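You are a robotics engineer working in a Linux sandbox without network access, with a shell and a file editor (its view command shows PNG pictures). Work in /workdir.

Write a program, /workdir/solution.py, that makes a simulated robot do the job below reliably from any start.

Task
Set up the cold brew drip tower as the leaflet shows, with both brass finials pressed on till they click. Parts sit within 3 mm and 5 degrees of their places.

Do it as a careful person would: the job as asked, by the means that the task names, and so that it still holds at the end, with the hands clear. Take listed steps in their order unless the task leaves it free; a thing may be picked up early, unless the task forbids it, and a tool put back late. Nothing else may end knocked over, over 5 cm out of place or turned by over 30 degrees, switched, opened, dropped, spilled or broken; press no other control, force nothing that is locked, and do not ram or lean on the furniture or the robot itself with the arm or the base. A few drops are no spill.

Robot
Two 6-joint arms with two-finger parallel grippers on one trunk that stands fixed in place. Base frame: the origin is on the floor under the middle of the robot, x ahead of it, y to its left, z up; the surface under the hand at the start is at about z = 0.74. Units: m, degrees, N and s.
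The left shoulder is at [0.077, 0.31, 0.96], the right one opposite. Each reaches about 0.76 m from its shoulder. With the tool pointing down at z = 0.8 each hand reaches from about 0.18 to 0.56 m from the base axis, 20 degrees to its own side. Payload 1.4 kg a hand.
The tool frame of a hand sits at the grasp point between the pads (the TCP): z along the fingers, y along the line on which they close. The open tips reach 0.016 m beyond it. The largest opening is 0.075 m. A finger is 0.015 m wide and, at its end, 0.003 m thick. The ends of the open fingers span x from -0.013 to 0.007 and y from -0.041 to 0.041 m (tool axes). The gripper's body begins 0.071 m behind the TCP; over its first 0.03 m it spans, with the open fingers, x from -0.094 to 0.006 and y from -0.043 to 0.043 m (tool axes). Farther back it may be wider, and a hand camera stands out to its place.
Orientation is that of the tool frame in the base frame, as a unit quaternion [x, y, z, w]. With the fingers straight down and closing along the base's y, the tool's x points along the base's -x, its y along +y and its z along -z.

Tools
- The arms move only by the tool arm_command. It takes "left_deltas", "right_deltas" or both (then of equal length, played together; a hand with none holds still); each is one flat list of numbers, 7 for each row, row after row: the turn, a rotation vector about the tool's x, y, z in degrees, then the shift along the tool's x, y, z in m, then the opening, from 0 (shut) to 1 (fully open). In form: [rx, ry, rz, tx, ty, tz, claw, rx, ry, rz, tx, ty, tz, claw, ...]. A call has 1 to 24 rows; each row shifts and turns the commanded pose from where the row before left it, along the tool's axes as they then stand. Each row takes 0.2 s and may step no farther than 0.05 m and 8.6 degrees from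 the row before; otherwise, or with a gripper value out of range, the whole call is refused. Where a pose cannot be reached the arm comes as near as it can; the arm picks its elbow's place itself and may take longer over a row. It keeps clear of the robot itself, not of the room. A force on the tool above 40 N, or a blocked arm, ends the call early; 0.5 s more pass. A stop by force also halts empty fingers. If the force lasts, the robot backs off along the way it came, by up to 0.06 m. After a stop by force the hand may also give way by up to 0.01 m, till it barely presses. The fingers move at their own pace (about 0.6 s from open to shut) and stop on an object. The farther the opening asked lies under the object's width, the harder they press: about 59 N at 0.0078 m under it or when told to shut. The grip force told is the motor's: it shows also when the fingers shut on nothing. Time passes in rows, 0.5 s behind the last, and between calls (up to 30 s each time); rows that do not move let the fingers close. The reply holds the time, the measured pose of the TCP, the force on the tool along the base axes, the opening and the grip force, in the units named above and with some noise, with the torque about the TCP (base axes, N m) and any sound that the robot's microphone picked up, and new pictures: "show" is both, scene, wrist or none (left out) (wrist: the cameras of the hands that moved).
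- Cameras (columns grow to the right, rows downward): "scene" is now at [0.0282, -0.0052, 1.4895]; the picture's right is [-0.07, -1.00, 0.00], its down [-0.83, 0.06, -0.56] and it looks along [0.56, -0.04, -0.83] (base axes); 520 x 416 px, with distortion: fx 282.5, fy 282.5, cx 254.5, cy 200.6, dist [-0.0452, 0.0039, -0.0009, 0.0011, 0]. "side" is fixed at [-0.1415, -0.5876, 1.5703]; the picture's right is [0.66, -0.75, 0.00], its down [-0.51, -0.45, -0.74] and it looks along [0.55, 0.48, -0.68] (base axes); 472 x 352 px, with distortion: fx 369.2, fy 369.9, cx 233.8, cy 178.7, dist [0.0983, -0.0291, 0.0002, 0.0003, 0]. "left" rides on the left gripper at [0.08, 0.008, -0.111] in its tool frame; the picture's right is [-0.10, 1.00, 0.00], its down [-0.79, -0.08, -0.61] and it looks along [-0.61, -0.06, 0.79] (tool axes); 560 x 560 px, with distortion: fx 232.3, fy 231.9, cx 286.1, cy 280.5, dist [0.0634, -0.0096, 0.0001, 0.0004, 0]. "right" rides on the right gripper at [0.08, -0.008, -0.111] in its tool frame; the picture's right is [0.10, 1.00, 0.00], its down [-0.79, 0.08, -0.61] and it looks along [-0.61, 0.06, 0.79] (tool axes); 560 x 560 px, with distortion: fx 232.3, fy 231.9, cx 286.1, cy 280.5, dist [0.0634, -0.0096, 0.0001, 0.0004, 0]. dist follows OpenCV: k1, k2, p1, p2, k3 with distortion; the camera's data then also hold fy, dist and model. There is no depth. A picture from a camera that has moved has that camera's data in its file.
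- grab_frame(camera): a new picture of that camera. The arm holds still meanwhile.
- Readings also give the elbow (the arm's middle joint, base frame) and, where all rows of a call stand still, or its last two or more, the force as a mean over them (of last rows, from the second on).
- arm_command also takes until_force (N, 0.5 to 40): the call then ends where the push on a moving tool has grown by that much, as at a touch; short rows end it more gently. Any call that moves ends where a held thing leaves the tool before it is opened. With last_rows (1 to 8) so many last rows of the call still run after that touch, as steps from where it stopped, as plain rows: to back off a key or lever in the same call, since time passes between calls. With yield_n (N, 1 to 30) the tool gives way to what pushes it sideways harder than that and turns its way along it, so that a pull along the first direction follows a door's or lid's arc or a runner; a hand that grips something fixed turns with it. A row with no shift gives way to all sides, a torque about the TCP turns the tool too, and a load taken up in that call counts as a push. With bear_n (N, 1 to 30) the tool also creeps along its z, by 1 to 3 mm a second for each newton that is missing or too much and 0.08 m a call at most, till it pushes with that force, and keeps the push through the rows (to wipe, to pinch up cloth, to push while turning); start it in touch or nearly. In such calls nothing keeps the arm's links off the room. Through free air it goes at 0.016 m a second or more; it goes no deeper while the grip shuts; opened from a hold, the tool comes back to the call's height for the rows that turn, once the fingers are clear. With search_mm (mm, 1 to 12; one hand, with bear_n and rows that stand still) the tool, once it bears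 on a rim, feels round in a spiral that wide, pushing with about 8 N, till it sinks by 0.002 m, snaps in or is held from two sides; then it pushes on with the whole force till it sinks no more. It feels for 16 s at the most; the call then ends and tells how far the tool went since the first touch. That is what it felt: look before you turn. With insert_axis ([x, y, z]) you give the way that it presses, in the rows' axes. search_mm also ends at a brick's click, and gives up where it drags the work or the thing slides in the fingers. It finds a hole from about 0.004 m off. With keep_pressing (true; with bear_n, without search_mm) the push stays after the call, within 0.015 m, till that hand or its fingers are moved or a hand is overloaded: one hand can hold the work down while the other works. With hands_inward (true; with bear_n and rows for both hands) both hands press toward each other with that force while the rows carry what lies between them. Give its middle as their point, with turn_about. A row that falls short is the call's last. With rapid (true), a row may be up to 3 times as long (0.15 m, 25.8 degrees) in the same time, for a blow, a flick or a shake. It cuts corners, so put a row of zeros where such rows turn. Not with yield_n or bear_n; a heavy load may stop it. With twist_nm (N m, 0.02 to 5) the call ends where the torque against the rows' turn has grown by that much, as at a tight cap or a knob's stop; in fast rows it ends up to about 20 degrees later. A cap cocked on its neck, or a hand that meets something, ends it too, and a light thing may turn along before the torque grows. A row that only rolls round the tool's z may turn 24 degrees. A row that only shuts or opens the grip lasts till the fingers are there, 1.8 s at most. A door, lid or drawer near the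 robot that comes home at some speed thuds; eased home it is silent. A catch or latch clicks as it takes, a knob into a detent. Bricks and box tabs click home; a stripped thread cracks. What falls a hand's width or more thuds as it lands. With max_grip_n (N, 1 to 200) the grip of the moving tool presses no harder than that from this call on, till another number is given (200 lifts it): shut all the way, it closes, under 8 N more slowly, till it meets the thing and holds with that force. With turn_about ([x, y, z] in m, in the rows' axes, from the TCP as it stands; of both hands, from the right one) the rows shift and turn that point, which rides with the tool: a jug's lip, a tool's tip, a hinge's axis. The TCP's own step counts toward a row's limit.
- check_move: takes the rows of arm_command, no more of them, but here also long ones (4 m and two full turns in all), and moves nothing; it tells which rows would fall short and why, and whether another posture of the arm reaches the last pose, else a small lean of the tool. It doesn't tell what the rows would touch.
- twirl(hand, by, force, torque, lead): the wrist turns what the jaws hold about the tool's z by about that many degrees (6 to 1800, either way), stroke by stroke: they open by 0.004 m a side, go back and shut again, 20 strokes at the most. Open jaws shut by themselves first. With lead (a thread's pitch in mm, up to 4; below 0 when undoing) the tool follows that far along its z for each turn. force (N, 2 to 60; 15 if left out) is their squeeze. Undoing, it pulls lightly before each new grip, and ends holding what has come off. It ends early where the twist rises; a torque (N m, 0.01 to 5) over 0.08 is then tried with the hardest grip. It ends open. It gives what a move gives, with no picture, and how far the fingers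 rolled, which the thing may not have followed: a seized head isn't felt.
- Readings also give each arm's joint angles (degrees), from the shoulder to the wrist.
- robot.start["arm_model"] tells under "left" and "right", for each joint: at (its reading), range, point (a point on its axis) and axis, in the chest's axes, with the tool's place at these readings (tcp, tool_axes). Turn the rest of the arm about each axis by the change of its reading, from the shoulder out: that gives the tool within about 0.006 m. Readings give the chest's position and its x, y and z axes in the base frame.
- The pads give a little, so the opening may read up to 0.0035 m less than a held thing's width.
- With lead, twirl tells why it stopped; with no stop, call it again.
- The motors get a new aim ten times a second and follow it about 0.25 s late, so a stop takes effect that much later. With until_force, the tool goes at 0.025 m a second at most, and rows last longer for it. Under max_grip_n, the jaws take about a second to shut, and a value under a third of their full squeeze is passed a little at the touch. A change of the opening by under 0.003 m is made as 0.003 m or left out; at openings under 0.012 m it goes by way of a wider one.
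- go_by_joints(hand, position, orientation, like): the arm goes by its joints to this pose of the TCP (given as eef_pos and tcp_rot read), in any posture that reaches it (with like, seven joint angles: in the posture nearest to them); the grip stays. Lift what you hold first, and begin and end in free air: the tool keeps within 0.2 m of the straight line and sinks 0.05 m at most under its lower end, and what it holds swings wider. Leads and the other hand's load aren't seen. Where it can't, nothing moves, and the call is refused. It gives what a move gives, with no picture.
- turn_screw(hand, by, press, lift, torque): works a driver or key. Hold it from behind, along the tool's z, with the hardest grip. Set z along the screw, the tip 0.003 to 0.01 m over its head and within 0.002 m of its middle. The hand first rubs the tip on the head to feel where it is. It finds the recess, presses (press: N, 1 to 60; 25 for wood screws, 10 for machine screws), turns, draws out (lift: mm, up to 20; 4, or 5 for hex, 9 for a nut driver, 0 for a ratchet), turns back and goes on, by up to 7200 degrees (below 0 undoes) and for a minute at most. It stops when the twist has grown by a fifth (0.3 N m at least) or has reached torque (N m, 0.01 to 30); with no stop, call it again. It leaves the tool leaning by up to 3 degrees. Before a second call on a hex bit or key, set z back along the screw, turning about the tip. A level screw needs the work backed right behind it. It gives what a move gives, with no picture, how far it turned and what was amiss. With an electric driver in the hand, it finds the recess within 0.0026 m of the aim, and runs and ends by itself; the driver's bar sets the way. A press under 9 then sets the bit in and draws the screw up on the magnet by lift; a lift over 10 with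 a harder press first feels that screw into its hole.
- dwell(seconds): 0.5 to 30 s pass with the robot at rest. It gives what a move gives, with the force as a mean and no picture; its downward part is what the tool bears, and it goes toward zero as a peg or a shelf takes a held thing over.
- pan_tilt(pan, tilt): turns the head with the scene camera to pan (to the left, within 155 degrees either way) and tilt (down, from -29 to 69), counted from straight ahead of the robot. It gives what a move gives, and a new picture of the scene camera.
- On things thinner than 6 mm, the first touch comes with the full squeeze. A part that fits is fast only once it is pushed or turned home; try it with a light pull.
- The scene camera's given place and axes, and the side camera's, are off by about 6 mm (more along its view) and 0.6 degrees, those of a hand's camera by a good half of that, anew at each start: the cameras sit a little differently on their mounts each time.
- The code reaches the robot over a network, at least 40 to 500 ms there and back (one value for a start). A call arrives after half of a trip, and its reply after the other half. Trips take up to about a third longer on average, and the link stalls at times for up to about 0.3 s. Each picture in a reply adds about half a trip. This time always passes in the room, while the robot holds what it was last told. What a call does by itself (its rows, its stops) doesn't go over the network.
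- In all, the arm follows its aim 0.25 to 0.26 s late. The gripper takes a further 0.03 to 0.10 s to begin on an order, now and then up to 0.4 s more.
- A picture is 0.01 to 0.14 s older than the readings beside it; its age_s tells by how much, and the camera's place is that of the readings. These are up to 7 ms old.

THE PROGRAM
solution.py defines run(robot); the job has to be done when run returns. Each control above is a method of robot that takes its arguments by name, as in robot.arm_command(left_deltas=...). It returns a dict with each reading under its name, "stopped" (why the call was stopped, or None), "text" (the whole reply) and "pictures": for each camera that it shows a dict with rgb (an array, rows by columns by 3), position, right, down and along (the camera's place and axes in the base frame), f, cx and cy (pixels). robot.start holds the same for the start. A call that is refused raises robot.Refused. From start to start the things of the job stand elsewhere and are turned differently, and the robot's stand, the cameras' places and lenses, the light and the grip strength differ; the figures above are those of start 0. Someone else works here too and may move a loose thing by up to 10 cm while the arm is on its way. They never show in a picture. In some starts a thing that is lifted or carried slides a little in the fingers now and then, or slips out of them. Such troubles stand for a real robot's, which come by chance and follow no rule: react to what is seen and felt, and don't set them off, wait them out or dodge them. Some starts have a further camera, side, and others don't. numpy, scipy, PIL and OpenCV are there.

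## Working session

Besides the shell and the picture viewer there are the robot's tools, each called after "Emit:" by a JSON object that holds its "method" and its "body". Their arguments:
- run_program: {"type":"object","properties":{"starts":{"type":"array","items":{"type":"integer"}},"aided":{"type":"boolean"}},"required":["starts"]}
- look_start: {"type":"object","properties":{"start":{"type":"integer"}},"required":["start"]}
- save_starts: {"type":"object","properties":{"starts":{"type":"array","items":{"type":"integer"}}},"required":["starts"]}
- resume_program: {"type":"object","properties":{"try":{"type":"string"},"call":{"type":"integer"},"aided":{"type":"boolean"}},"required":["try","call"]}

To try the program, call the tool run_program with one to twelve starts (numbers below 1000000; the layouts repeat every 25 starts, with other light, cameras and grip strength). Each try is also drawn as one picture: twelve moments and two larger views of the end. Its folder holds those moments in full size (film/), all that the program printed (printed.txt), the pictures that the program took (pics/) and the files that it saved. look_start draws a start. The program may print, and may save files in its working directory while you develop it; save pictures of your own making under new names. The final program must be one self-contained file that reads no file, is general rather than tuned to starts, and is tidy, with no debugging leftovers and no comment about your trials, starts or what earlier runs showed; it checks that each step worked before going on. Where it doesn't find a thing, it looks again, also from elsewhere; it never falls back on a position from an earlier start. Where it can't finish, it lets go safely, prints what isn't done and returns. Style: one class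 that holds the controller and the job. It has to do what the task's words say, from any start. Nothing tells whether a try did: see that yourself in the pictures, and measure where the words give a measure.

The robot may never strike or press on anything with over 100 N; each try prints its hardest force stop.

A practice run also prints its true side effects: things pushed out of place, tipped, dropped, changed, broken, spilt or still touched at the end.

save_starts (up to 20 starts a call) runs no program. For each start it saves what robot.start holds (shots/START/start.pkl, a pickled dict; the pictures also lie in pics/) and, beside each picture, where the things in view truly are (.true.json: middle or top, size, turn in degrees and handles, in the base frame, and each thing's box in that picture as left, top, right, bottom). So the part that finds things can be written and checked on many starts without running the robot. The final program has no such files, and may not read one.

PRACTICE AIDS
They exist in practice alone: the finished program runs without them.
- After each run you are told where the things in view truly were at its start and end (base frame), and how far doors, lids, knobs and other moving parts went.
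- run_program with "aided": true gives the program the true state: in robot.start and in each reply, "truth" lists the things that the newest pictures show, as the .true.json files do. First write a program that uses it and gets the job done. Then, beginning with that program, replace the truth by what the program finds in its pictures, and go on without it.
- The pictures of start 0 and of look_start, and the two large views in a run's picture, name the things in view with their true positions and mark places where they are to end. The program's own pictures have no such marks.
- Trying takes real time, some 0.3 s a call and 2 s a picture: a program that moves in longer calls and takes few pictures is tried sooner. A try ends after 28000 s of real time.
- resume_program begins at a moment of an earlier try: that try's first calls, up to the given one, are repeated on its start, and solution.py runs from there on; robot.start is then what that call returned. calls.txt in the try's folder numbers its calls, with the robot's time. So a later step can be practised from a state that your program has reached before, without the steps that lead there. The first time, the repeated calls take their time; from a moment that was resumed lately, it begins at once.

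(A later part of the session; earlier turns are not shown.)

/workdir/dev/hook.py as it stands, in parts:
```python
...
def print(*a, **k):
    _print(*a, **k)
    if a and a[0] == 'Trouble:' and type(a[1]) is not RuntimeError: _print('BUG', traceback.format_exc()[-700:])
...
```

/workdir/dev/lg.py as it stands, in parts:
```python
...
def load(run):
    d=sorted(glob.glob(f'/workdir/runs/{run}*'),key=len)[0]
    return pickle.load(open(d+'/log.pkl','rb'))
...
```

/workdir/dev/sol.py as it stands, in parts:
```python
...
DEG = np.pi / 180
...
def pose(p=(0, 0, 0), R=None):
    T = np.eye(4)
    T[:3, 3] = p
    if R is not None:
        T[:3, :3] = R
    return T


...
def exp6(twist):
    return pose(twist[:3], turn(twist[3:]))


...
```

Emit:
{"method": "run_program", "body": {"starts": [113,114,116,117,103,109,105,106,107,108,110,111], "aided": true}}

```text
start 113: the program ran to its end; ended at 739 s after 456 calls; force stops 0; side effects: none; picture: runs/027_start113/film.png
truly, at the start (base frame, m): drip tower base middle [0.529, 0.015, 0.758], turned -85.0 degrees; long pillar middle [0.622, 0.359, 0.812], turned -97.0 degrees; long pillar middle [0.615, 0.299, 0.812], turned -97.0 degrees; holder plate middle [0.403, 0.296, 0.761], turned -97.0 degrees; short pillar middle [0.607, 0.24, 0.8], turned -97.0 degrees; short pillar middle [0.599, 0.18, 0.8], turned -97.0 degrees; holder plate middle [0.517, 0.282, 0.761], turned -97.0 degrees; small carafe middle [0.575, -0.285, 0.786], turned -90.0 degrees; grounds chamber middle [0.48, -0.16, 0.774], turned -90.0 degrees; stem filter middle [0.48, -0.245, 0.783], turned -90.0 degrees; water chamber middle [0.575, -0.165, 0.803], turned -90.0 degrees; chamber lid middle [0.48, -0.328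, 0.76], turned -90.0 degrees; brass finial middle [0.405, -0.2, 0.758], turned -90.0 degrees; brass finial middle [0.405, -0.28, 0.758], turned -90.0 degrees; tower frame tray middle [0.497, 0.284, 0.748], turned -97.0 degrees; tower glass tray middle [0.5, -0.24, 0.762], turned -90.0 degrees
truly, at the end (base frame, m): drip tower base middle [0.529, 0.015, 0.758], turned -85.0 degrees; long pillar middle [0.523, 0.09, 0.83], turned -126.0 degrees; long pillar middle [0.537, -0.06, 0.83], turned -145.0 degrees; holder plate middle [0.53, 0.015, 0.982], turned -85.0 degrees; short pillar middle [0.537, -0.06, 0.943], turned -121.0 degrees; short pillar middle [0.523, 0.09, 0.943], turned -108.0 degrees; holder plate middle [0.53, 0.015, 0.882], turned -85.0 degrees; small carafe middle [0.529, 0.016, 0.804], turned -58.0 degrees; grounds chamber middle [0.53, 0.016, 0.891], turned -76.0 degrees; stem filter middle [0.53, 0.015, 0.904], turned -68.0 degrees; water chamber middle [0.529, 0.014, 1.006], turned -74.0 degrees; chamber lid middle [0.529, 0.015, 1.072], turned -47.0 degrees; brass finial middle [0.523, 0.09, 1.002], turned -62.0 degrees; brass finial middle [0.537, -0.06, 1.002], turned -77.0 degrees; tower frame tray middle [0.497, 0.284, 0.748], turned -97.0 degrees; tower glass tray middle [0.499, -0.24, 0.762], turned -90.0 degrees

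start 114: the program ran to its end; ended at 688 s after 444 calls; force stops 0; side effects: none; picture: runs/027_start114/film.png
truly, at the start (base frame, m): drip tower base middle [0.5, -0.03, 0.758], turned -90.0 degrees; long pillar middle [0.613, 0.317, 0.812], turned -94.0 degrees; long pillar middle [0.609, 0.257, 0.812], turned -94.0 degrees; holder plate middle [0.397, 0.242, 0.761], turned -94.0 degrees; short pillar middle [0.604, 0.197, 0.8], turned -94.0 degrees; short pillar middle [0.6, 0.137, 0.8], turned -94.0 degrees; holder plate middle [0.512, 0.234, 0.761], turned -94.0 degrees; small carafe middle [0.576, -0.334, 0.786], turned -94.0 degrees; grounds chamber middle [0.49, -0.203, 0.774], turned -94.0 degrees; stem filter middle [0.484, -0.287, 0.783], turned -94.0 degrees; water chamber middle [0.584, -0.214, 0.803], turned -94.0 degrees; chamber lid middle [0.478, -0.37, 0.76], turned -94.0 degrees; brass finial middle [0.412, -0.237, 0.758], turned -94.0 degrees; brass finial middle [0.407, -0.317, 0.758], turned -94.0 degrees; tower frame tray middle [0.492, 0.235, 0.748], turned -94.0 degrees; tower glass tray middle [0.504, -0.284, 0.762], turned -94.0 degrees
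truly, at the end (base frame, m): drip tower base middle [0.5, -0.03, 0.758], turned -90.0 degrees; long pillar middle [0.5, 0.045, 0.83], turned -131.0 degrees; long pillar middle [0.5, -0.105, 0.83], turned -134.0 degrees; holder plate middle [0.501, -0.03, 0.982], turned -90.0 degrees; short pillar middle [0.5, -0.106, 0.943], turned -119.0 degrees; short pillar middle [0.5, 0.045, 0.943], turned -104.0 degrees; holder plate middle [0.501, -0.03, 0.882], turned -90.0 degrees; small carafe middle [0.5, -0.03, 0.804], turned -61.0 degrees; grounds chamber middle [0.5, -0.03, 0.891], turned -75.0 degrees; stem filter middle [0.502, -0.029, 0.904], turned -71.0 degrees; water chamber middle [0.5, -0.03, 1.006], turned -73.0 degrees; chamber lid middle [0.5, -0.03, 1.072], turned -55.0 degrees; brass finial middle [0.5, 0.045, 1.002], turned -65.0 degrees; brass finial middle [0.5, -0.106, 1.002], turned -68.0 degrees; tower glass tray middle [0.504, -0.284, 0.762], turned -94.0 degrees; tower frame tray middle [0.492, 0.235, 0.748], turned -94.0 degrees

start 116: the program ran to its end; ended at 798 s after 458 calls; force stops 0; side effects: none; picture: runs/027_start116/film.png
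truly, at the start (base frame, m): drip tower base middle [0.408, -0.123, 0.758], turned -87.0 degrees; long pillar middle [0.513, 0.223, 0.812], turned -89.0 degrees; long pillar middle [0.513, 0.163, 0.812], turned -89.0 degrees; holder plate middle [0.304, 0.131, 0.761], turned -89.0 degrees; short pillar middle [0.514, 0.103, 0.8], turned -89.0 degrees; short pillar middle [0.515, 0.043, 0.8], turned -89.0 degrees; holder plate middle [0.419, 0.132, 0.761], turned -89.0 degrees; small carafe middle [0.478, -0.426, 0.786], turned -87.0 degrees; grounds chamber middle [0.376, -0.306, 0.774], turned -87.0 degrees; stem filter middle [0.381, -0.391, 0.783], turned -87.0 degrees; water chamber middle [0.471, -0.306, 0.803], turned -87.0 degrees; chamber lid middle [0.386, -0.474, 0.76], turned -87.0 degrees; brass finial middle [0.304, -0.351, 0.758], turned -87.0 degrees; brass finial middle [0.308, -0.431, 0.758], turned -87.0 degrees; tower glass tray middle [0.401, -0.385, 0.762], turned -87.0 degrees; tower frame tray middle [0.399, 0.132, 0.748], turned -89.0 degrees
truly, at the end (base frame, m): drip tower base middle [0.408, -0.123, 0.758], turned -87.0 degrees; long pillar middle [0.412, -0.198, 0.83], turned -137.0 degrees; long pillar middle [0.404, -0.048, 0.83], turned -115.0 degrees; holder plate middle [0.408, -0.122, 0.982], turned -87.0 degrees; short pillar middle [0.412, -0.197, 0.943], turned -120.0 degrees; short pillar middle [0.404, -0.047, 0.943], turned -108.0 degrees; holder plate middle [0.408, -0.123, 0.882], turned -87.0 degrees; small carafe middle [0.408, -0.122, 0.804], turned -46.0 degrees; grounds chamber middle [0.408, -0.122, 0.891], turned -64.0 degrees; stem filter middle [0.408, -0.122, 0.904], turned -49.0 degrees; water chamber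 middle [0.409, -0.122, 1.006], turned -66.0 degrees; chamber lid middle [0.408, -0.122, 1.072], turned -36.0 degrees; brass finial middle [0.412, -0.197, 1.002], turned -39.0 degrees; brass finial middle [0.404, -0.047, 1.002], turned -9.0 degrees; tower glass tray middle [0.401, -0.385, 0.762], turned -87.0 degrees; tower frame tray middle [0.398, 0.132, 0.748], turned -89.0 degrees

start 117: the program ran to its end; ended at 729 s after 462 calls; force stops 0; side effects: none; picture: runs/027_start117/film.png
truly, at the start (base frame, m): drip tower base middle [0.491, -0.085, 0.758], turned -97.0 degrees; long pillar middle [0.609, 0.264, 0.812], turned -91.0 degrees; long pillar middle [0.608, 0.204, 0.812], turned -91.0 degrees; holder plate middle [0.397, 0.179, 0.761], turned -91.0 degrees; short pillar middle [0.606, 0.144, 0.8], turned -91.0 degrees; short pillar middle [0.605, 0.084, 0.8], turned -91.0 degrees; holder plate middle [0.512, 0.176, 0.761], turned -91.0 degrees; small carafe middle [0.59, -0.387, 0.786], turned -89.0 degrees; grounds chamber middle [0.492, -0.264, 0.774], turned -89.0 degrees; stem filter middle [0.494, -0.349, 0.783], turned -89.0 degrees; water chamber middle [0.588, -0.267, 0.803], turned -89.0 degrees; chamber lid middle [0.496, -0.432, 0.76], turned -89.0 degrees; brass finial middle [0.418, -0.306, 0.758], turned -89.0 degrees; brass finial middle [0.42, -0.386, 0.758], turned -89.0 degrees; tower frame tray middle [0.492, 0.177, 0.748], turned -91.0 degrees; tower glass tray middle [0.514, -0.344, 0.762], turned -89.0 degrees
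truly, at the end (base frame, m): drip tower base middle [0.491, -0.085, 0.758], turned -97.0 degrees; long pillar middle [0.482, -0.16, 0.83], turned -134.0 degrees; long pillar middle [0.5, -0.011, 0.83], turned -118.0 degrees; holder plate middle [0.491, -0.085, 0.982], turned -97.0 degrees; short pillar middle [0.481, -0.16, 0.943], turned -126.0 degrees; short pillar middle [0.5, -0.011, 0.943], turned -101.0 degrees; holder plate middle [0.491, -0.085, 0.882], turned -97.0 degrees; small carafe middle [0.491, -0.085, 0.804], turned -53.0 degrees; grounds chamber middle [0.491, -0.085, 0.891], turned -75.0 degrees; stem filter middle [0.491, -0.085, 0.904], turned -59.0 degrees; water chamber middle [0.491, -0.084, 1.006], turned -70.0 degrees; chamber lid middle [0.49, -0.085, 1.072], turned -48.0 degrees; brass finial middle [0.5, -0.011, 1.002], turned -49.0 degrees; brass finial middle [0.481, -0.16, 1.002], turned -50.0 degrees; tower glass tray middle [0.514, -0.343, 0.762], turned -89.0 degrees; tower frame tray middle [0.492, 0.177, 0.748], turned -91.0 degrees

start 103: the program ran to its end; ended at 763 s after 460 calls; force stops 0; side effects: none; picture: runs/027_start103/film.png
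truly, at the start (base frame, m): drip tower base middle [0.468, -0.078, 0.758], turned -89.0 degrees; long pillar middle [0.548, 0.275, 0.812], turned -89.0 degrees; long pillar middle [0.549, 0.215, 0.812], turned -89.0 degrees; holder plate middle [0.34, 0.181, 0.761], turned -89.0 degrees; short pillar middle [0.55, 0.155, 0.8], turned -89.0 degrees; short pillar middle [0.552, 0.095, 0.8], turned -89.0 degrees; holder plate middle [0.455, 0.183, 0.761], turned -89.0 degrees; small carafe middle [0.546, -0.377, 0.786], turned -83.0 degrees; grounds chamber middle [0.438, -0.264, 0.774], turned -83.0 degrees; stem filter middle [0.447, -0.348, 0.783], turned -83.0 degrees; water chamber middle [0.533, -0.258, 0.803], turned -83.0 degrees; chamber lid middle [0.457, -0.431, 0.76], turned -83.0 degrees; brass finial middle [0.368, -0.312, 0.758], turned -83.0 degrees; brass finial middle [0.377, -0.392, 0.758], turned -83.0 degrees; tower frame tray middle [0.435, 0.183, 0.748], turned -89.0 degrees; tower glass tray middle [0.467, -0.341, 0.762], turned -83.0 degrees
truly, at the end (base frame, m): drip tower base middle [0.468, -0.078, 0.758], turned -89.0 degrees; long pillar middle [0.469, -0.153, 0.83], turned -131.0 degrees; long pillar middle [0.466, -0.003, 0.83], turned -121.0 degrees; holder plate middle [0.468, -0.078, 0.982], turned -89.0 degrees; short pillar middle [0.469, -0.153, 0.943], turned -118.0 degrees; short pillar middle [0.467, -0.003, 0.943], turned -106.0 degrees; holder plate middle [0.468, -0.078, 0.882], turned -89.0 degrees; small carafe middle [0.468, -0.078, 0.804], turned -46.0 degrees; grounds chamber middle [0.468, -0.077, 0.891], turned -56.0 degrees; stem filter middle [0.469, -0.077, 0.904], turned -44.0 degrees; water chamber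 middle [0.469, -0.078, 1.006], turned -56.0 degrees; chamber lid middle [0.468, -0.077, 1.072], turned -36.0 degrees; brass finial middle [0.469, -0.153, 1.002], turned -59.0 degrees; brass finial middle [0.467, -0.003, 1.002], turned -24.0 degrees; tower glass tray middle [0.466, -0.341, 0.762], turned -83.0 degrees; tower frame tray middle [0.435, 0.183, 0.748], turned -89.0 degrees

start 109: the program ran to its end; ended at 845 s after 431 calls; force stops 0; side effects: none; picture: runs/027_start109/film.png
truly, at the start (base frame, m): drip tower base middle [0.424, -0.125, 0.758], turned -91.0 degrees; long pillar middle [0.573, 0.216, 0.812], turned -96.0 degrees; long pillar middle [0.567, 0.156, 0.812], turned -96.0 degrees; holder plate middle [0.355, 0.148, 0.761], turned -96.0 degrees; short pillar middle [0.561, 0.097, 0.8], turned -96.0 degrees; short pillar middle [0.555, 0.037, 0.8], turned -96.0 degrees; holder plate middle [0.469, 0.136, 0.761], turned -96.0 degrees; small carafe middle [0.543, -0.426, 0.786], turned -88.0 degrees; grounds chamber middle [0.444, -0.304, 0.774], turned -88.0 degrees; stem filter middle [0.447, -0.389, 0.783], turned -88.0 degrees; water chamber middle [0.539, -0.306, 0.803], turned -88.0 degrees; chamber lid middle [0.45, -0.472, 0.76], turned -88.0 degrees; brass finial middle [0.37, -0.346, 0.758], turned -88.0 degrees; brass finial middle [0.373, -0.426, 0.758], turned -88.0 degrees; tower glass tray middle [0.467, -0.383, 0.762], turned -88.0 degrees; tower frame tray middle [0.45, 0.138, 0.748], turned -96.0 degrees
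truly, at the end (base frame, m): drip tower base middle [0.424, -0.125, 0.758], turned -91.0 degrees; long pillar middle [0.424, -0.2, 0.83], turned -142.0 degrees; long pillar middle [0.425, -0.05, 0.83], turned -125.0 degrees; holder plate middle [0.424, -0.125, 0.982], turned -90.0 degrees; short pillar middle [0.424, -0.2, 0.943], turned -130.0 degrees; short pillar middle [0.425, -0.05, 0.943], turned -107.0 degrees; holder plate middle [0.424, -0.125, 0.882], turned -91.0 degrees; small carafe middle [0.424, -0.125, 0.804], turned -43.0 degrees; grounds chamber middle [0.423, -0.124, 0.891], turned -59.0 degrees; stem filter middle [0.424, -0.124, 0.904], turned -44.0 degrees; water chamber middle [0.424, -0.125, 1.006], turned -54.0 degrees; chamber lid middle [0.423, -0.125, 1.072], turned -33.0 degrees; brass finial middle [0.425, -0.05, 1.002], turned -41.0 degrees; brass finial middle [0.424, -0.2, 1.002], turned -44.0 degrees; tower glass tray middle [0.466, -0.383, 0.762], turned -88.0 degrees; tower frame tray middle [0.449, 0.138, 0.748], turned -96.0 degrees

start 105: the program ran to its end; ended at 654 s after 430 calls; force stops 0; side effects: none; picture: runs/027_start105/film.png
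truly, at the start (base frame, m): drip tower base middle [0.449, -0.017, 0.758], turned -91.0 degrees; long pillar middle [0.569, 0.332, 0.812], turned -89.0 degrees; long pillar middle [0.57, 0.272, 0.812], turned -89.0 degrees; holder plate middle [0.361, 0.237, 0.761], turned -89.0 degrees; short pillar middle [0.571, 0.212, 0.8], turned -89.0 degrees; short pillar middle [0.573, 0.152, 0.8], turned -89.0 degrees; holder plate middle [0.476, 0.239, 0.761], turned -89.0 degrees; small carafe middle [0.525, -0.335, 0.786], turned -90.0 degrees; grounds chamber middle [0.43, -0.21, 0.774], turned -90.0 degrees; stem filter middle [0.43, -0.295, 0.783], turned -90.0 degrees; water chamber middle [0.525, -0.215, 0.803], turned -90.0 degrees; chamber lid middle [0.43, -0.378, 0.76], turned -90.0 degrees; brass finial middle [0.355, -0.25, 0.758], turned -90.0 degrees; brass finial middle [0.355, -0.33, 0.758], turned -90.0 degrees; tower glass tray middle [0.45, -0.29, 0.762], turned -90.0 degrees; tower frame tray middle [0.456, 0.239, 0.748], turned -89.0 degrees
truly, at the end (base frame, m): drip tower base middle [0.449, -0.017, 0.758], turned -91.0 degrees; long pillar middle [0.448, -0.092, 0.83], turned -131.0 degrees; long pillar middle [0.45, 0.058, 0.83], turned -120.0 degrees; holder plate middle [0.449, -0.016, 0.982], turned -90.0 degrees; short pillar middle [0.449, -0.092, 0.943], turned -119.0 degrees; short pillar middle [0.45, 0.058, 0.943], turned -101.0 degrees; holder plate middle [0.449, -0.016, 0.882], turned -90.0 degrees; small carafe middle [0.449, -0.016, 0.804], turned -51.0 degrees; grounds chamber middle [0.45, -0.016, 0.891], turned -65.0 degrees; stem filter middle [0.449, -0.016, 0.904], turned -50.0 degrees; water chamber middle [0.45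, -0.016, 1.006], turned -58.0 degrees; chamber lid middle [0.449, -0.016, 1.072], turned -34.0 degrees; brass finial middle [0.45, 0.058, 1.002], turned -68.0 degrees; brass finial middle [0.449, -0.092, 1.002], turned -44.0 degrees; tower glass tray middle [0.449, -0.29, 0.762], turned -90.0 degrees; tower frame tray middle [0.456, 0.239, 0.748], turned -89.0 degrees

start 106: the program ran to its end; ended at 864 s after 277 calls; force stops 0; side effects: dt cup on the floor; picture: runs/027_start106/film.png
truly, at the start (base frame, m): drip tower base middle [0.501, 0.061, 0.758], turned -91.0 degrees; long pillar middle [0.612, 0.424, 0.812], turned -88.0 degrees; long pillar middle [0.614, 0.364, 0.812], turned -88.0 degrees; holder plate middle [0.405, 0.327, 0.761], turned -88.0 degrees; short pillar middle [0.616, 0.304, 0.8], turned -88.0 degrees; short pillar middle [0.618, 0.244, 0.8], turned -88.0 degrees; holder plate middle [0.52, 0.331, 0.761], turned -88.0 degrees; small carafe middle [0.572, -0.242, 0.786], turned -91.0 degrees; grounds chamber middle [0.479, -0.115, 0.774], turned -91.0 degrees; stem filter middle [0.477, -0.2, 0.783], turned -91.0 degrees; water chamber middle [0.574, -0.122, 0.803], turned -91.0 degrees; chamber lid middle [0.476, -0.283, 0.76], turned -91.0 degrees; brass finial middle [0.403, -0.154, 0.758], turned -91.0 degrees; brass finial middle [0.402, -0.234, 0.758], turned -91.0 degrees; tower frame tray middle [0.5, 0.33, 0.748], turned -88.0 degrees; tower glass tray middle [0.497, -0.195, 0.762], turned -91.0 degrees
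truly, at the end (base frame, m): drip tower base middle [0.501, 0.061, 0.758], turned -91.0 degrees; long pillar middle [0.503, 0.136, 0.83], turned -124.0 degrees; long pillar middle [0.5, -0.014, 0.83], turned -122.0 degrees; holder plate middle [0.405, 0.327, 0.761], turned -88.0 degrees; short pillar middle [0.616, 0.304, 0.8], turned -88.0 degrees; short pillar middle [0.618, 0.244, 0.8], turned -88.0 degrees; holder plate middle [0.501, 0.061, 0.882], turned -92.0 degrees; small carafe middle [0.502, 0.061, 0.804], turned -63.0 degrees; grounds chamber middle [-0.357, -0.595, 0.03], turned 112.0 degrees; stem filter middle [0.477, -0.2, 0.783], turned -91.0 degrees; water chamber middle [0.574, -0.122, 0.803], turned -91.0 degrees; chamber lid middle [0.476, -0.283, 0.76], turned -91.0 degrees; brass finial middle [0.403, -0.154, 0.758], turned -91.0 degrees; brass finial middle [0.402, -0.234, 0.758], turned -91.0 degrees; tower frame tray middle [0.5, 0.33, 0.748], turned -88.0 degrees; tower glass tray middle [0.497, -0.195, 0.762], turned -91.0 degrees
truly, parts that move: hall door turns from 0 (shut) to 88 (open) degrees: -0 at the start, -0 to -0 on the way, -0 at the end

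start 107: the program ran to its end; ended at 791 s after 469 calls; force stops 0; side effects: none; picture: runs/027_start107/film.png
truly, at the start (base frame, m): drip tower base middle [0.496, -0.02, 0.758], turned -89.0 degrees; long pillar middle [0.607, 0.328, 0.812], turned -90.0 degrees; long pillar middle [0.608, 0.268, 0.812], turned -90.0 degrees; holder plate middle [0.398, 0.237, 0.761], turned -90.0 degrees; short pillar middle [0.608, 0.208, 0.8], turned -90.0 degrees; short pillar middle [0.609, 0.148, 0.8], turned -90.0 degrees; holder plate middle [0.513, 0.237, 0.761], turned -90.0 degrees; small carafe middle [0.582, -0.33, 0.786], turned -86.0 degrees; grounds chamber middle [0.479, -0.211, 0.774], turned -86.0 degrees; stem filter middle [0.484, -0.296, 0.783], turned -86.0 degrees; water chamber middle [0.574, -0.21, 0.803], turned -86.0 degrees; chamber lid middle [0.49, -0.379, 0.76], turned -86.0 degrees; brass finial middle [0.407, -0.256, 0.758], turned -86.0 degrees; brass finial middle [0.412, -0.336, 0.758], turned -86.0 degrees; tower frame tray middle [0.493, 0.237, 0.748], turned -90.0 degrees; tower glass tray middle [0.504, -0.29, 0.762], turned -86.0 degrees
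truly, at the end (base frame, m): drip tower base middle [0.496, -0.02, 0.758], turned -89.0 degrees; long pillar middle [0.497, -0.095, 0.83], turned -130.0 degrees; long pillar middle [0.495, 0.055, 0.83], turned -117.0 degrees; holder plate middle [0.495, -0.02, 0.982], turned -89.0 degrees; short pillar middle [0.497, -0.095, 0.943], turned -121.0 degrees; short pillar middle [0.494, 0.055, 0.943], turned -102.0 degrees; holder plate middle [0.496, -0.02, 0.882], turned -89.0 degrees; small carafe middle [0.497, -0.019, 0.804], turned -46.0 degrees; grounds chamber middle [0.497, -0.019, 0.891], turned -62.0 degrees; stem filter middle [0.496, -0.019, 0.904], turned -41.0 degrees; water chamber middle [0.496, -0.019, 1.006], turned -61.0 degrees; chamber lid middle [0.496, -0.02, 1.072], turned -46.0 degrees; brass finial middle [0.497, -0.095, 1.002], turned -70.0 degrees; brass finial middle [0.494, 0.055, 1.002], turned -38.0 degrees; tower glass tray middle [0.504, -0.289, 0.762], turned -86.0 degrees; tower frame tray middle [0.493, 0.237, 0.748], turned -90.0 degrees

start 108: the program ran to its end; ended at 742 s after 445 calls; force stops 0; side effects: none; picture: runs/027_start108/film.png
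truly, at the start (base frame, m): drip tower base middle [0.479, 0.072, 0.758], turned -100.0 degrees; long pillar middle [0.605, 0.422, 0.812], turned -92.0 degrees; long pillar middle [0.603, 0.362, 0.812], turned -92.0 degrees; holder plate middle [0.392, 0.34, 0.761], turned -92.0 degrees; short pillar middle [0.601, 0.302, 0.8], turned -92.0 degrees; short pillar middle [0.599, 0.242, 0.8], turned -92.0 degrees; holder plate middle [0.507, 0.336, 0.761], turned -92.0 degrees; small carafe middle [0.575, -0.235, 0.786], turned -90.0 degrees; grounds chamber middle [0.48, -0.11, 0.774], turned -90.0 degrees; stem filter middle [0.48, -0.195, 0.783], turned -90.0 degrees; water chamber middle [0.575, -0.115, 0.803], turned -90.0 degrees; chamber lid middle [0.48, -0.278, 0.76], turned -90.0 degrees; brass finial middle [0.405, -0.15, 0.758], turned -90.0 degrees; brass finial middle [0.405, -0.23, 0.758], turned -90.0 degrees; tower frame tray middle [0.487, 0.336, 0.748], turned -92.0 degrees; tower glass tray middle [0.5, -0.19, 0.762], turned -90.0 degrees
truly, at the end (base frame, m): drip tower base middle [0.48, 0.072, 0.758], turned -100.0 degrees; long pillar middle [0.493, 0.146, 0.83], turned -129.0 degrees; long pillar middle [0.466, -0.002, 0.83], turned -132.0 degrees; holder plate middle [0.48, 0.072, 0.982], turned -100.0 degrees; short pillar middle [0.493, 0.146, 0.943], turned -111.0 degrees; short pillar middle [0.467, -0.001, 0.943], turned -130.0 degrees; holder plate middle [0.48, 0.072, 0.882], turned -100.0 degrees; small carafe middle [0.48, 0.073, 0.804], turned -59.0 degrees; grounds chamber middle [0.48, 0.073, 0.891], turned -75.0 degrees; stem filter middle [0.48, 0.073, 0.904], turned -66.0 degrees; water chamber middle [0.481, 0.073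, 1.006], turned -66.0 degrees; chamber lid middle [0.48, 0.073, 1.072], turned -49.0 degrees; brass finial middle [0.493, 0.146, 1.002], turned -59.0 degrees; brass finial middle [0.467, -0.001, 1.002], turned -63.0 degrees; tower frame tray middle [0.487, 0.336, 0.748], turned -92.0 degrees; tower glass tray middle [0.5, -0.19, 0.762], turned -90.0 degrees

start 110: the program ran to its end; ended at 775 s after 448 calls; force stops 0; side effects: none; picture: runs/027_start110/film.png
truly, at the start (base frame, m): drip tower base middle [0.443, -0.031, 0.758], turned -87.0 degrees; long pillar middle [0.558, 0.328, 0.812], turned -86.0 degrees; long pillar middle [0.562, 0.268, 0.812], turned -86.0 degrees; holder plate middle [0.355, 0.224, 0.761], turned -86.0 degrees; short pillar middle [0.566, 0.208, 0.8], turned -86.0 degrees; short pillar middle [0.57, 0.148, 0.8], turned -86.0 degrees; holder plate middle [0.469, 0.232, 0.761], turned -86.0 degrees; small carafe middle [0.515, -0.339, 0.786], turned -91.0 degrees; grounds chamber middle [0.423, -0.212, 0.774], turned -91.0 degrees; stem filter middle [0.421, -0.296, 0.783], turned -91.0 degrees; water chamber middle [0.518, -0.219, 0.803], turned -91.0 degrees; chamber lid middle [0.419, -0.379, 0.76], turned -91.0 degrees; brass finial middle [0.347, -0.25, 0.758], turned -91.0 degrees; brass finial middle [0.345, -0.33, 0.758], turned -91.0 degrees; tower glass tray middle [0.441, -0.292, 0.762], turned -91.0 degrees; tower frame tray middle [0.449, 0.23, 0.748], turned -86.0 degrees
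truly, at the end (base frame, m): drip tower base middle [0.443, -0.031, 0.758], turned -87.0 degrees; long pillar middle [0.446, -0.106, 0.83], turned -133.0 degrees; long pillar middle [0.44, 0.044, 0.83], turned -123.0 degrees; holder plate middle [0.444, -0.03, 0.982], turned -87.0 degrees; short pillar middle [0.447, -0.106, 0.943], turned -125.0 degrees; short pillar middle [0.44, 0.044, 0.943], turned -104.0 degrees; holder plate middle [0.444, -0.03, 0.882], turned -87.0 degrees; small carafe middle [0.443, -0.03, 0.804], turned -54.0 degrees; grounds chamber middle [0.443, -0.03, 0.891], turned -76.0 degrees; stem filter middle [0.444, -0.03, 0.904], turned -55.0 degrees; water chamber middle [0.444, -0.03, 1.006], turned -68.0 degrees; chamber lid middle [0.444, -0.03, 1.072], turned -49.0 degrees; brass finial middle [0.44, 0.044, 1.002], turned -79.0 degrees; brass finial middle [0.447, -0.106, 1.002], turned -49.0 degrees; tower glass tray middle [0.441, -0.292, 0.762], turned -91.0 degrees; tower frame tray middle [0.449, 0.23, 0.748], turned -86.0 degrees

start 111: the program ran to its end; ended at 670 s after 437 calls; force stops 0; side effects: none; picture: runs/027_start111/film.png
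truly, at the start (base frame, m): drip tower base middle [0.427, -0.078, 0.758], turned -88.0 degrees; long pillar middle [0.52, 0.28, 0.812], turned -89.0 degrees; long pillar middle [0.521, 0.22, 0.812], turned -89.0 degrees; holder plate middle [0.311, 0.186, 0.761], turned -89.0 degrees; short pillar middle [0.522, 0.16, 0.8], turned -89.0 degrees; short pillar middle [0.523, 0.1, 0.8], turned -89.0 degrees; holder plate middle [0.426, 0.188, 0.761], turned -89.0 degrees; small carafe middle [0.481, -0.392, 0.786], turned -92.0 degrees; grounds chamber middle [0.391, -0.263, 0.774], turned -92.0 degrees; stem filter middle [0.387, -0.348, 0.783], turned -92.0 degrees; water chamber middle [0.485, -0.272, 0.803], turned -92.0 degrees; chamber lid middle [0.384, -0.431, 0.76], turned -92.0 degrees; brass finial middle [0.314, -0.3, 0.758], turned -92.0 degrees; brass finial middle [0.311, -0.38, 0.758], turned -92.0 degrees; tower glass tray middle [0.407, -0.344, 0.762], turned -92.0 degrees; tower frame tray middle [0.406, 0.188, 0.748], turned -89.0 degrees
truly, at the end (base frame, m): drip tower base middle [0.427, -0.078, 0.758], turned -88.0 degrees; long pillar middle [0.43, -0.153, 0.83], turned -132.0 degrees; long pillar middle [0.425, -0.003, 0.83], turned -122.0 degrees; holder plate middle [0.428, -0.077, 0.982], turned -88.0 degrees; short pillar middle [0.43, -0.153, 0.943], turned -122.0 degrees; short pillar middle [0.425, -0.003, 0.943], turned -104.0 degrees; holder plate middle [0.427, -0.077, 0.882], turned -88.0 degrees; small carafe middle [0.428, -0.077, 0.804], turned -51.0 degrees; grounds chamber middle [0.428, -0.077, 0.891], turned -61.0 degrees; stem filter middle [0.429, -0.076, 0.904], turned -47.0 degrees; water chamber middle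 [0.428, -0.076, 1.006], turned -64.0 degrees; chamber lid middle [0.427, -0.076, 1.072], turned -41.0 degrees; brass finial middle [0.43, -0.153, 1.002], turned -51.0 degrees; brass finial middle [0.425, -0.003, 1.002], turned -12.0 degrees; tower glass tray middle [0.407, -0.344, 0.762], turned -92.0 degrees; tower frame tray middle [0.406, 0.188, 0.748], turned -89.0 degrees
```

```bash
cd /workdir; python3 dev/sumry.py 027 | cut -c1-230; grep -n "PLAN" -A14 runs/027_start106/printed.txt | sed -n '/grounds/,$p' | head -40 | cut -c1-220
```

```text
027_start103  caR40:9 loL45:12 loL50:10 plL28:14 grR40:20 fiR40:19 shL50:9 shL45:11 plL40:14 fiR45:14 fiR40:15 waR50:12 liR40:10 snaps 2
027_start105  caR40:11 loL45:11 loL50:12 plL28:12 grR40:12 fiR40:21 shL45:10 shL45:9 plL28:13 fiR40:12 fiR40:12 waR50:11 liR45:9 snaps 2
      #84 long pillar 1 slid [-0.8 -0.2 -0.5] [-0.1 -3.3  0.1]
027_start106  caR40:10 loL45:10 loL50:11 plL28:15 grR40:4 grR40:42 snaps 0
     #140 Trouble: the grounds chamber is not where it should be
        search 264 candidates worth 0.62 mean 0.65 cpu 12 449 -110 745
      FOUND #148 grounds chamber 7 at 449 -108 774 tilt 0 top toward 65 worth 0.62 seated False | true ([0.45, -0.107, 0.774], 0, -91.0) rel -2 -0 0
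     #160 Trouble: the right arm was stopped: stopped in row 10 (right hand): the held thing left the tool; the commanded pose is now the measured one
        search 134 candidates worth 0.27 mean 0.29 cpu 6 416 -122 778
        search 30 candidates worth 0.56 mean 0.68 cpu 2 569 -123 734
        search 56 candidates worth 0.12 mean 0.13 cpu 3 505 -550 1148
        search 30 candidates worth 0.34 mean 0.36 cpu 2 238 -650 999
        search 238 candidates worth 0.29 mean 0.31 cpu 10 414 -123 776
        search 160 candidates worth 0.28 mean 0.29 cpu 8 294 -207 779
        search 160 candidates worth 0.33 mean 0.37 cpu 6 473 -287 803
        search 160 candidates worth 0.35 mean 0.38 cpu 7 483 -8 770
        search 160 candidates worth 0.51 mean 0.74 cpu 6 565 -125 788
      FOUND #213 grounds chamber 7 at 580 -126 762 tilt 10 top toward 156 worth 0.49 seated False | true ([-0.357, -0.595, 0.03], 80, 112.0) rel 935 470 732
     #213 Trouble: no hand can bring the grounds chamber to its place
        search 30 candidates worth 0.48 mean 0.61 cpu 2 581 -123 732
        search 108 candidates worth 0.30 mean 0.32 cpu 5 235 -651 993
      FOUND #226 grounds chamber 7 at 576 -123 762 tilt 10 top toward -179 worth 0.48 seated False | true ([-0.357, -0.595, 0.03], 80, 112.0) rel 931 473 732
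     #226 Trouble: no hand can bring the grounds chamber to its place
        search 30 candidates worth 0.48 mean 0.75 cpu 2 576 -124 728
        search 108 candidates worth 0.00 mean 0.00 cpu 0 
        search 82 candidates worth 0.29 mean 0.31 cpu 4 231 -649 928
      FOUND #239 grounds chamber 7 at 574 -125 758 tilt 4 top toward -148 worth 0.48 seated False | true ([-0.357, -0.595, 0.03], 80, 112.0) rel 930 471 728
     #239 Trouble: no hand can bring the grounds chamber to its place
        search 30 candidates worth 0.50 mean 0.70 cpu 2 571 -127 728
        search 108 candidates worth 0.00 mean 0.00 cpu 0 
        search 56 candidates worth 0.31 mean 0.33 cpu 3 232 -649 943
      FOUND #252 grounds chamber 7 at 571 -127 758 tilt 2 top toward 131 worth 0.50 seated False | true ([-0.357, -0.595, 0.03], 80, 112.0) rel 927 469 728
     #252 Trouble: no hand can bring the grounds chamber to its place
        search 30 candidates worth 0.41 mean 0.53 cpu 2 582 -127 734
        search 30 candidates worth 0.30 mean 0.32 cpu 2 231 -649 938
        search 30 candidates worth 0.42 mean 0.65 cpu 2 575 -118 729
        search 238 candidates worth 0.56 mean 0.83 cpu 11 566 -122 785
      FOUND #275 grounds chamber 7 at 574 -125 761 tilt 7 top toward 166 worth 0.54 seated False | true ([-0.357, -0.595, 0.03], 80, 112.0) rel 929 471 731
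     #275 Trouble: no hand can bring the grounds chamber to its place
      Not done: grounds chamber, filter, short pillar, short pillar, plate, finial, finial, water chamber, lid
027_start107  caR40:10 loL45:12 loL50:11 plL28:15 grR40:15 fiR40:6 fiR40:19 shL45:10 shL45:11 plL40:12 fiR45:11 fiR45:12 waR50:13 liR50:11 snaps 2
     #188 Trouble: the right arm was stopped: stopped in row 6 (right hand): the held thing left the tool; the commanded pose is now the measured one
        search 56 candidates worth 0.80 mean 0.88 cpu 2 487 -299 744
      FOUND #199 filter 8 at 487 -299 783 tilt 0 top toward 170 worth 0.80 seated False | true ([0.481, -0.297, 0.783], 0, -71.0) rel 1 -0 0
      #23 carafe 6 slid [15.7  0.1 16.1] [ 0.2 -0.8 -0.3]
027_start108  caR40:10 loL50:12 loL50:12 plL30:13 grR40:12 fiR40:21 shL45:9 shL45:11 plL28:11 fiL45:14 fiR45:15 waR55:11 liR55:10 snaps 2
027_start109  caR40:10 loL45:11 loL50:12 plL28:11 grR40:15 fiR40:19 shL50:11 shL45:9 plL45:14 fiR45:11 fiR45:12 waR50:11 liR40:9 snaps 2
027_start110  caR40:11 loL45:10 loL50:10 plL28:13 grR40:12 fiR40:22 shL45:13 shL45:12 plL30:13 fiR40:14 fiR35:13 waR50:12 liR40:9 snaps 2
027_start111  caR40:11 loL45:10 loL50:13 plL28:13 grR40:13 fiR40:18 shL45:13 shL45:10 plR18:11 fiR30:14 fiR25:12 waR50:10 liR40:10 snaps 2
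027_start113  caR40:9 loL45:11 loL50:11 plL28:13 grR40:13 fiR45:20 shL45:13 shL45:13 plL38:13 fiL45:13 fiR45:13 waR55:15 liR55:11 snaps 2
      #79 long pillar 0 slid [13.   0.3 10.1] [ 0.1 -2.6 -0.1]
027_start114  caR40:9 loL45:12 loL50:11 plL28:11 grR45:11 fiR40:21 shL50:12 shL45:10 plL40:12 fiR45:16 fiR45:13 waR50:11 liR50:12 snaps 2
      #395 water chamber 9 slid [1.  0.1 0.3] [ 0.   2.2 -0.1]
027_start116  caR40:9 loL45:12 loL50:10 plL25:13 grR40:14 fiR40:17 shL50:12 shL45:11 plR15:7 plR12:13 fiR35:14 fiR25:12 waR50:11 liR40:10 snaps 2
     #280 Trouble: the right arm was stopped: stopped in row 1 (right hand): the held thing left the tool; the commanded pose is now the measured one
        search 64 candidates worth 0.60 mean 0.61 cpu 7 305 129 753
      FOUND #292 plate 4 at 304 129 759 tilt 1 top toward -133 worth 0.60 seated False | true ([0.3, 0.13, 0.761], 0, -88.0) rel 2 -1 -2
      #142 grounds chamber 7 slid [12.   0.  14.9] [ 0.1 -0.2 -0.1]
      #279 plate 4 slid [ 7.7 -1.3 23. ] [-0.4 -0.1 -1.4]
      #305 plate 4 slid [-0.1 -0.   0.1] [-0.2  2.2 -0.8]
027_start117  caR40:13 loL45:13 loL50:12 plL30:13 grR40:12 fiR40:18 shL50:13 shL45:10 plL42:12 fiR45:12 fiR45:12 waR50:12 liR45:6 liR45:9 snaps 2
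     #426 Trouble: the right arm was stopped: stopped in row 4 (right hand): the held thing left the tool; the commanded pose is now the measured one
        search 43 candidates worth 0.63 mean 0.69 cpu 2 488 -429 744
      FOUND #436 lid 10 at 487 -429 760 tilt 1 top toward 109 worth 0.63 seated False | true ([0.489, -0.429, 0.761], 0, -90.0) rel -1 3 -1
      #26 carafe 6 slid [ 4.3 -0.1  3.6] [ 0.2 -2.  -0.1]
      #58 long pillar 0 slid [-0.1 -0.1  0. ] [ 0.  -2.8 -0. ]
88:PLAN #136 t257.7 grounds chamber 7 right pitch 40 at 0 0 50 az 15->38 to seat cost 0.5 cpu 0.9
89- #138 look r scene 0.73 dhand -0.9 0.1 -0.7 grounds chamber 7 m 0.58/178 cpu 0.9
90- #140 look r scene 0.67 dhand -0.1 -0.1 -0.6 grounds chamber 7 m 0.14/170 cpu 0.9
91-Trouble: the grounds chamber is not where it should be
92-REVIEW #141 lost ['grounds chamber 7']
93- #145 look r scene 0.73 dhand 0.1 0.8 -0.1 grounds chamber 7 m 0.00/0 cpu 0.9
94- #148 look l scene 0.84 dhand 0.2 1.0 -0.1 grounds chamber 7 m 0.00/0 cpu 0.8
95-  search 264 candidates worth 0.62 mean 0.65 cpu 12 449 -110 745
96-FOUND #148 grounds chamber 7 at 449 -108 774 tilt 0 top toward 65 worth 0.62 seated False | true ([0.45, -0.107, 0.774], 0, -91.0) rel -2 -0 0
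97:PLAN #148 t290.4 grounds chamber 7 right pitch 40 at 0 0 50 az 25->38 to seat cost 0.4 cpu 0.8
98- #151 look r scene 0.74 dhand -0.2 0.5 0.1 grounds chamber 7 m 0.66/180 cpu 0.2
99- #153 look r scene 0.75 dhand 0.3 0.1 -0.0 grounds chamber 7 m 0.61/168 cpu 0.2
100- #155 look r scene 0.76 dhand 0.3 -0.4 -0.0 grounds chamber 7 m 0.64/188 cpu 0.2
101-  #157 t324.2 right {'max_grip_n': 200} F [1.3, -0.3, 1.4] open 57.8 grip 52.0 stop None []
102- #159 look r scene 0.76 dhand -0.3 0.6 -0.4 grounds chamber 7 m 0.68/153 slid -0.4 -0.1 0.7 0.0 -0.2 -0.0 cpu 0.2
103-  #160 t331.1 right {} F [-0.7, 0.8, -0.2] open 0.0 grip 37.2 stop stopped in row 10 (right hand): the held thing left the tool; the commanded pose is now th []
104-Trouble: the right arm was stopped: stopped in row 10 (right hand): the held thing left the tool; the commanded pose is now the measured one
105-  #161 t332.4 right {'max_grip_n': 6} F [-0.2, 0.0, 0.0] open 0.0 grip 37.1 stop None ['heard: thud']
106-  #162 t333.9 right {} F [-0.3, -0.1, -0.3] open 4.0 grip 0.0 stop None []
107-  #163 t335.6 right {} F [0.7, 0.0, -0.6] open 74.6 grip 0.2 stop None []
108-REVIEW #164 lost ['grounds chamber 7']
109- #168 look l scene 0.85 dhand 0.5 0.2 -1.5 grounds chamber 7 m 0.00/0 cpu 0.7
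110- #171 look r scene 0.77 dhand 0.5 -0.1 0.2 grounds chamber 7 m 0.00/0 cpu 0.8
111-  search 134 candidates worth 0.27 mean 0.29 cpu 6 416 -122 778
```

View /workdir/runs/027_start106/film.png

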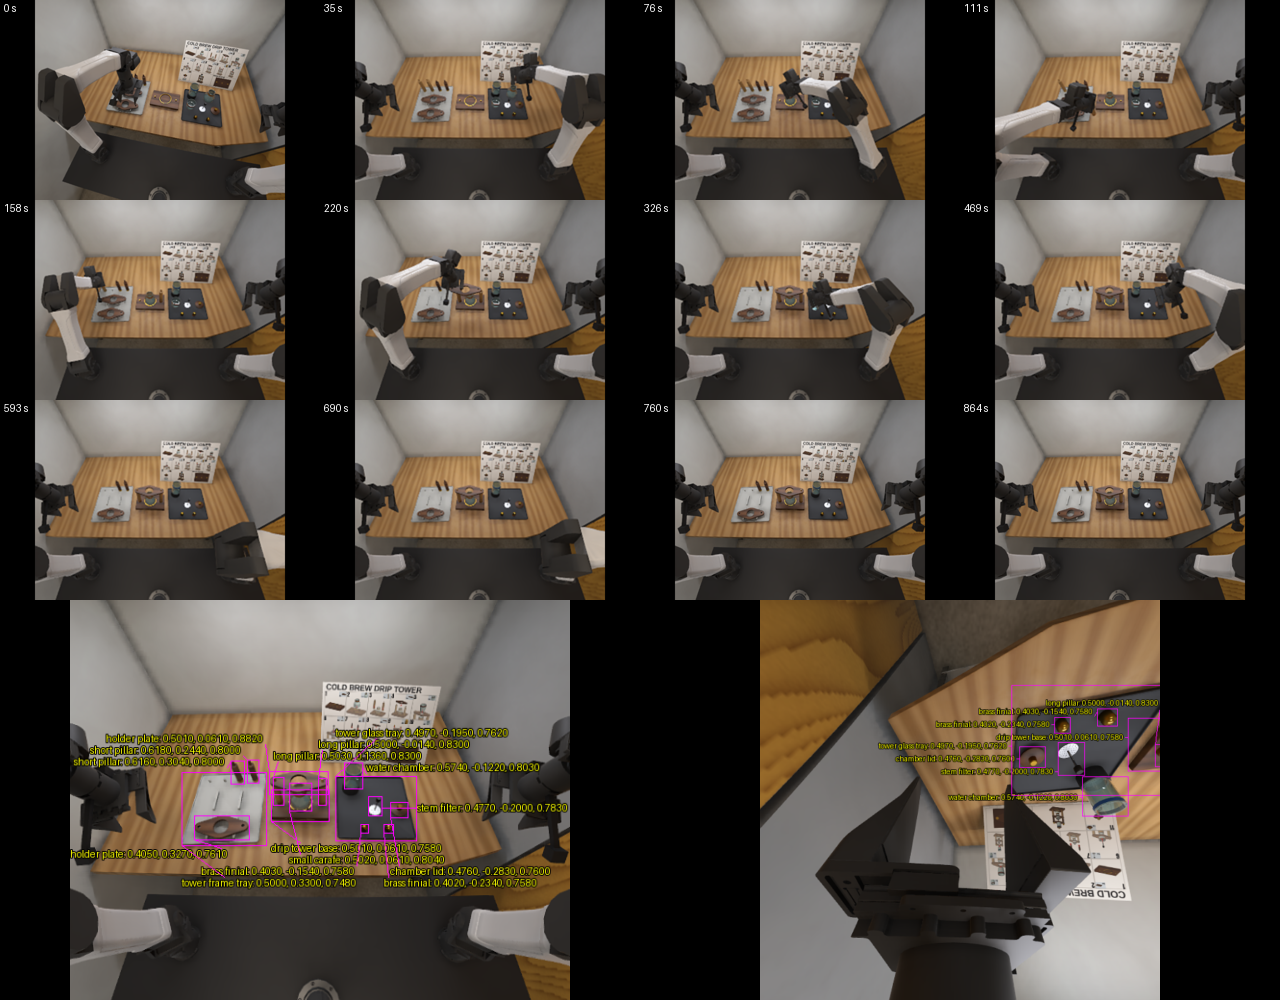

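```bash
cd /workdir && cat dev/lg.py | head -60; python3 - <<'E'
import sys; sys.path.insert(0,'dev')
from lg import *
L=load('027_start106')
for l in L:
    if l['type']=='call' and 155<=l['n']<=162:
        r=l['rep']; print(l['n'],l['name'],r['clock'],r['right_eef_pos'],r['right_opening'],r['right_grip_force'],r['stopped'])
        if l['n']==160:
            rows=np.array(l['kw']['right_deltas']).reshape(-1,7)
            prev=[x for x in L if x['type']=='call' and x['n']==159][0]['rep']
            T=pose(prev['right_eef_pos'],Rotation.from_quat(prev['right_tcp_rot']).as_matrix())
            for k,row in enumerate(rows):
                T=T@exp6(np.r_[row[3:6],row[:3]*DEG]); print(k+1,T[:3,3].round(3))
E
```

```text
import sys,pickle; sys.path.insert(0,'/workdir/dev')
import numpy as np, cv2
from util import sheet, up
from sol import *
np.set_printoptions(precision=1,suppress=True,linewidth=200)
import glob
def load(run):
    d=sorted(glob.glob(f'/workdir/runs/{run}*'),key=len)[0]
    return pickle.load(open(d+'/log.pkl','rb'))
def calls(L): return {l['n']:l for l in L if l['type']=='call'}
def looks(L): return {l['n']:l for l in L if l['type']=='look'}
def pic(C,n): return list(C[n]['rep']['pictures'].values())[0]
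def show(run,ns,name='a.png',cols=3,crop=None,zoom=1):
    C=calls(load(run)); ims=[up(pic(C,n)['rgb']) for n in ns]
    if crop: ims=[i[crop[1]:crop[3],crop[0]:crop[2]] for i in ims]
    if zoom!=1: ims=[cv2.resize(np.ascontiguousarray(i),None,fx=zoom,fy=zoom,interpolation=cv2.INTER_CUBIC) for i in ims]
    sheet(ims,name,cols,ns)
def rd(rep,h): return pose(rep[h+'_eef_pos'],Rotation.from_quat(rep[h+'_tcp_rot']).as_matrix())
def trace(run,a,b):
    C=calls(load(run)); prev={}
    for n in sorted(C):
        c=C[n]; r=c['rep']
        if c['name']!='arm_command': continue
        h='left' if 'left_deltas' in c['kw'] else 'right'; T=rd(r,h)
        if a<=n<=b and h in prev:
            P=prev[h]; G=P.copy()
            for row in np.reshape(c['kw'][h+'_deltas'],(-1,7)): G=G@exp6(np.r_[row[3:6],row[:3]*DEG])
            print(n,h[0],{k:v for k,v in c['kw'].items() if 'delt' not in k and k!='insert_axis'},'cmd',(G[:3,3]-P[:3,3])/MM,'got',(T[:3,3]-P[:3,3])/MM,'rot',log6(inv(G)@T)[3:]/DEG,'F',r[h+'_force'],'j',r[h+'_joint angles'])
        prev[h]=T
def kind_of(name): return name if name in SHAPES else name.rsplit(' ',1)[0]
def scene(snap):
    N={k:node(k,T.copy(),None,SHAPES.get(kind_of(k))) for k,(p,T) in snap.items()}
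    for k,(p,T) in snap.items(): N[k].parent=N[p] if p else None
    return N
def view_of(L,n,which='after'):
    l=looks(L)[n]; N=scene(l[which]); v=make_view(pic(calls(L),n),N[l['hand']+' camera']); mask_own_gripper(v,l['opening'])
    return v,N,[t for t in N.values() if t.shape is not None],l
def draw(v,things,zoom=2,crop=None):
    im=cv2.resize(v.image.astype(np.uint8),None,fx=zoom,fy=zoom,interpolation=cv2.INTER_CUBIC)
    for s in edge_samples(v,things,things,4.0):
        for u in s.uv: cv2.circle(im,tuple(np.round((u+.5)*zoom-.5).astype(int)),1,(0,255,0),-1)
    im=up(im[::1]) if im.shape[0]==560 else (im[::-1,::-1] if v.size[0]==560 else im)
    return im[crop[1]*zoom:crop[3]*zoom,crop[0]*zoom:crop[2]*zoom] if crop else im
def overlay(run,ns,name='a.png',cols=2,zoom=2,crop=None,which='after'):
    L=load(run); sheet([draw(*view_of(L,n,which)[::2],zoom,crop) for n in ns],name,cols,ns)
def score(cases,shape,scale=0.6):
    tot=cnt=0
    for v,N,things,name in cases:
        p=N[name]; probe=node('probe',np.eye(4),p,shape)
        for s in edge_samples(v,[probe],[t for t in things if t is not p],1.5):
            find_edges(s,3); edge_equations(s,[],scale); tot+=s.match.sum(); cnt+=len(s.match)
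    return tot/max(cnt,1)
def heads(L):
    C=calls(L); out={}
    for l in L:
        if l['type']=='head': out[l['n']]=(make_view(pic(C,l['n']),node('head',l['camera'])),l)
    return outTraceback (most recent call last):
  File "<stdin>", line 6, in <module>
KeyError: 'clock'
```

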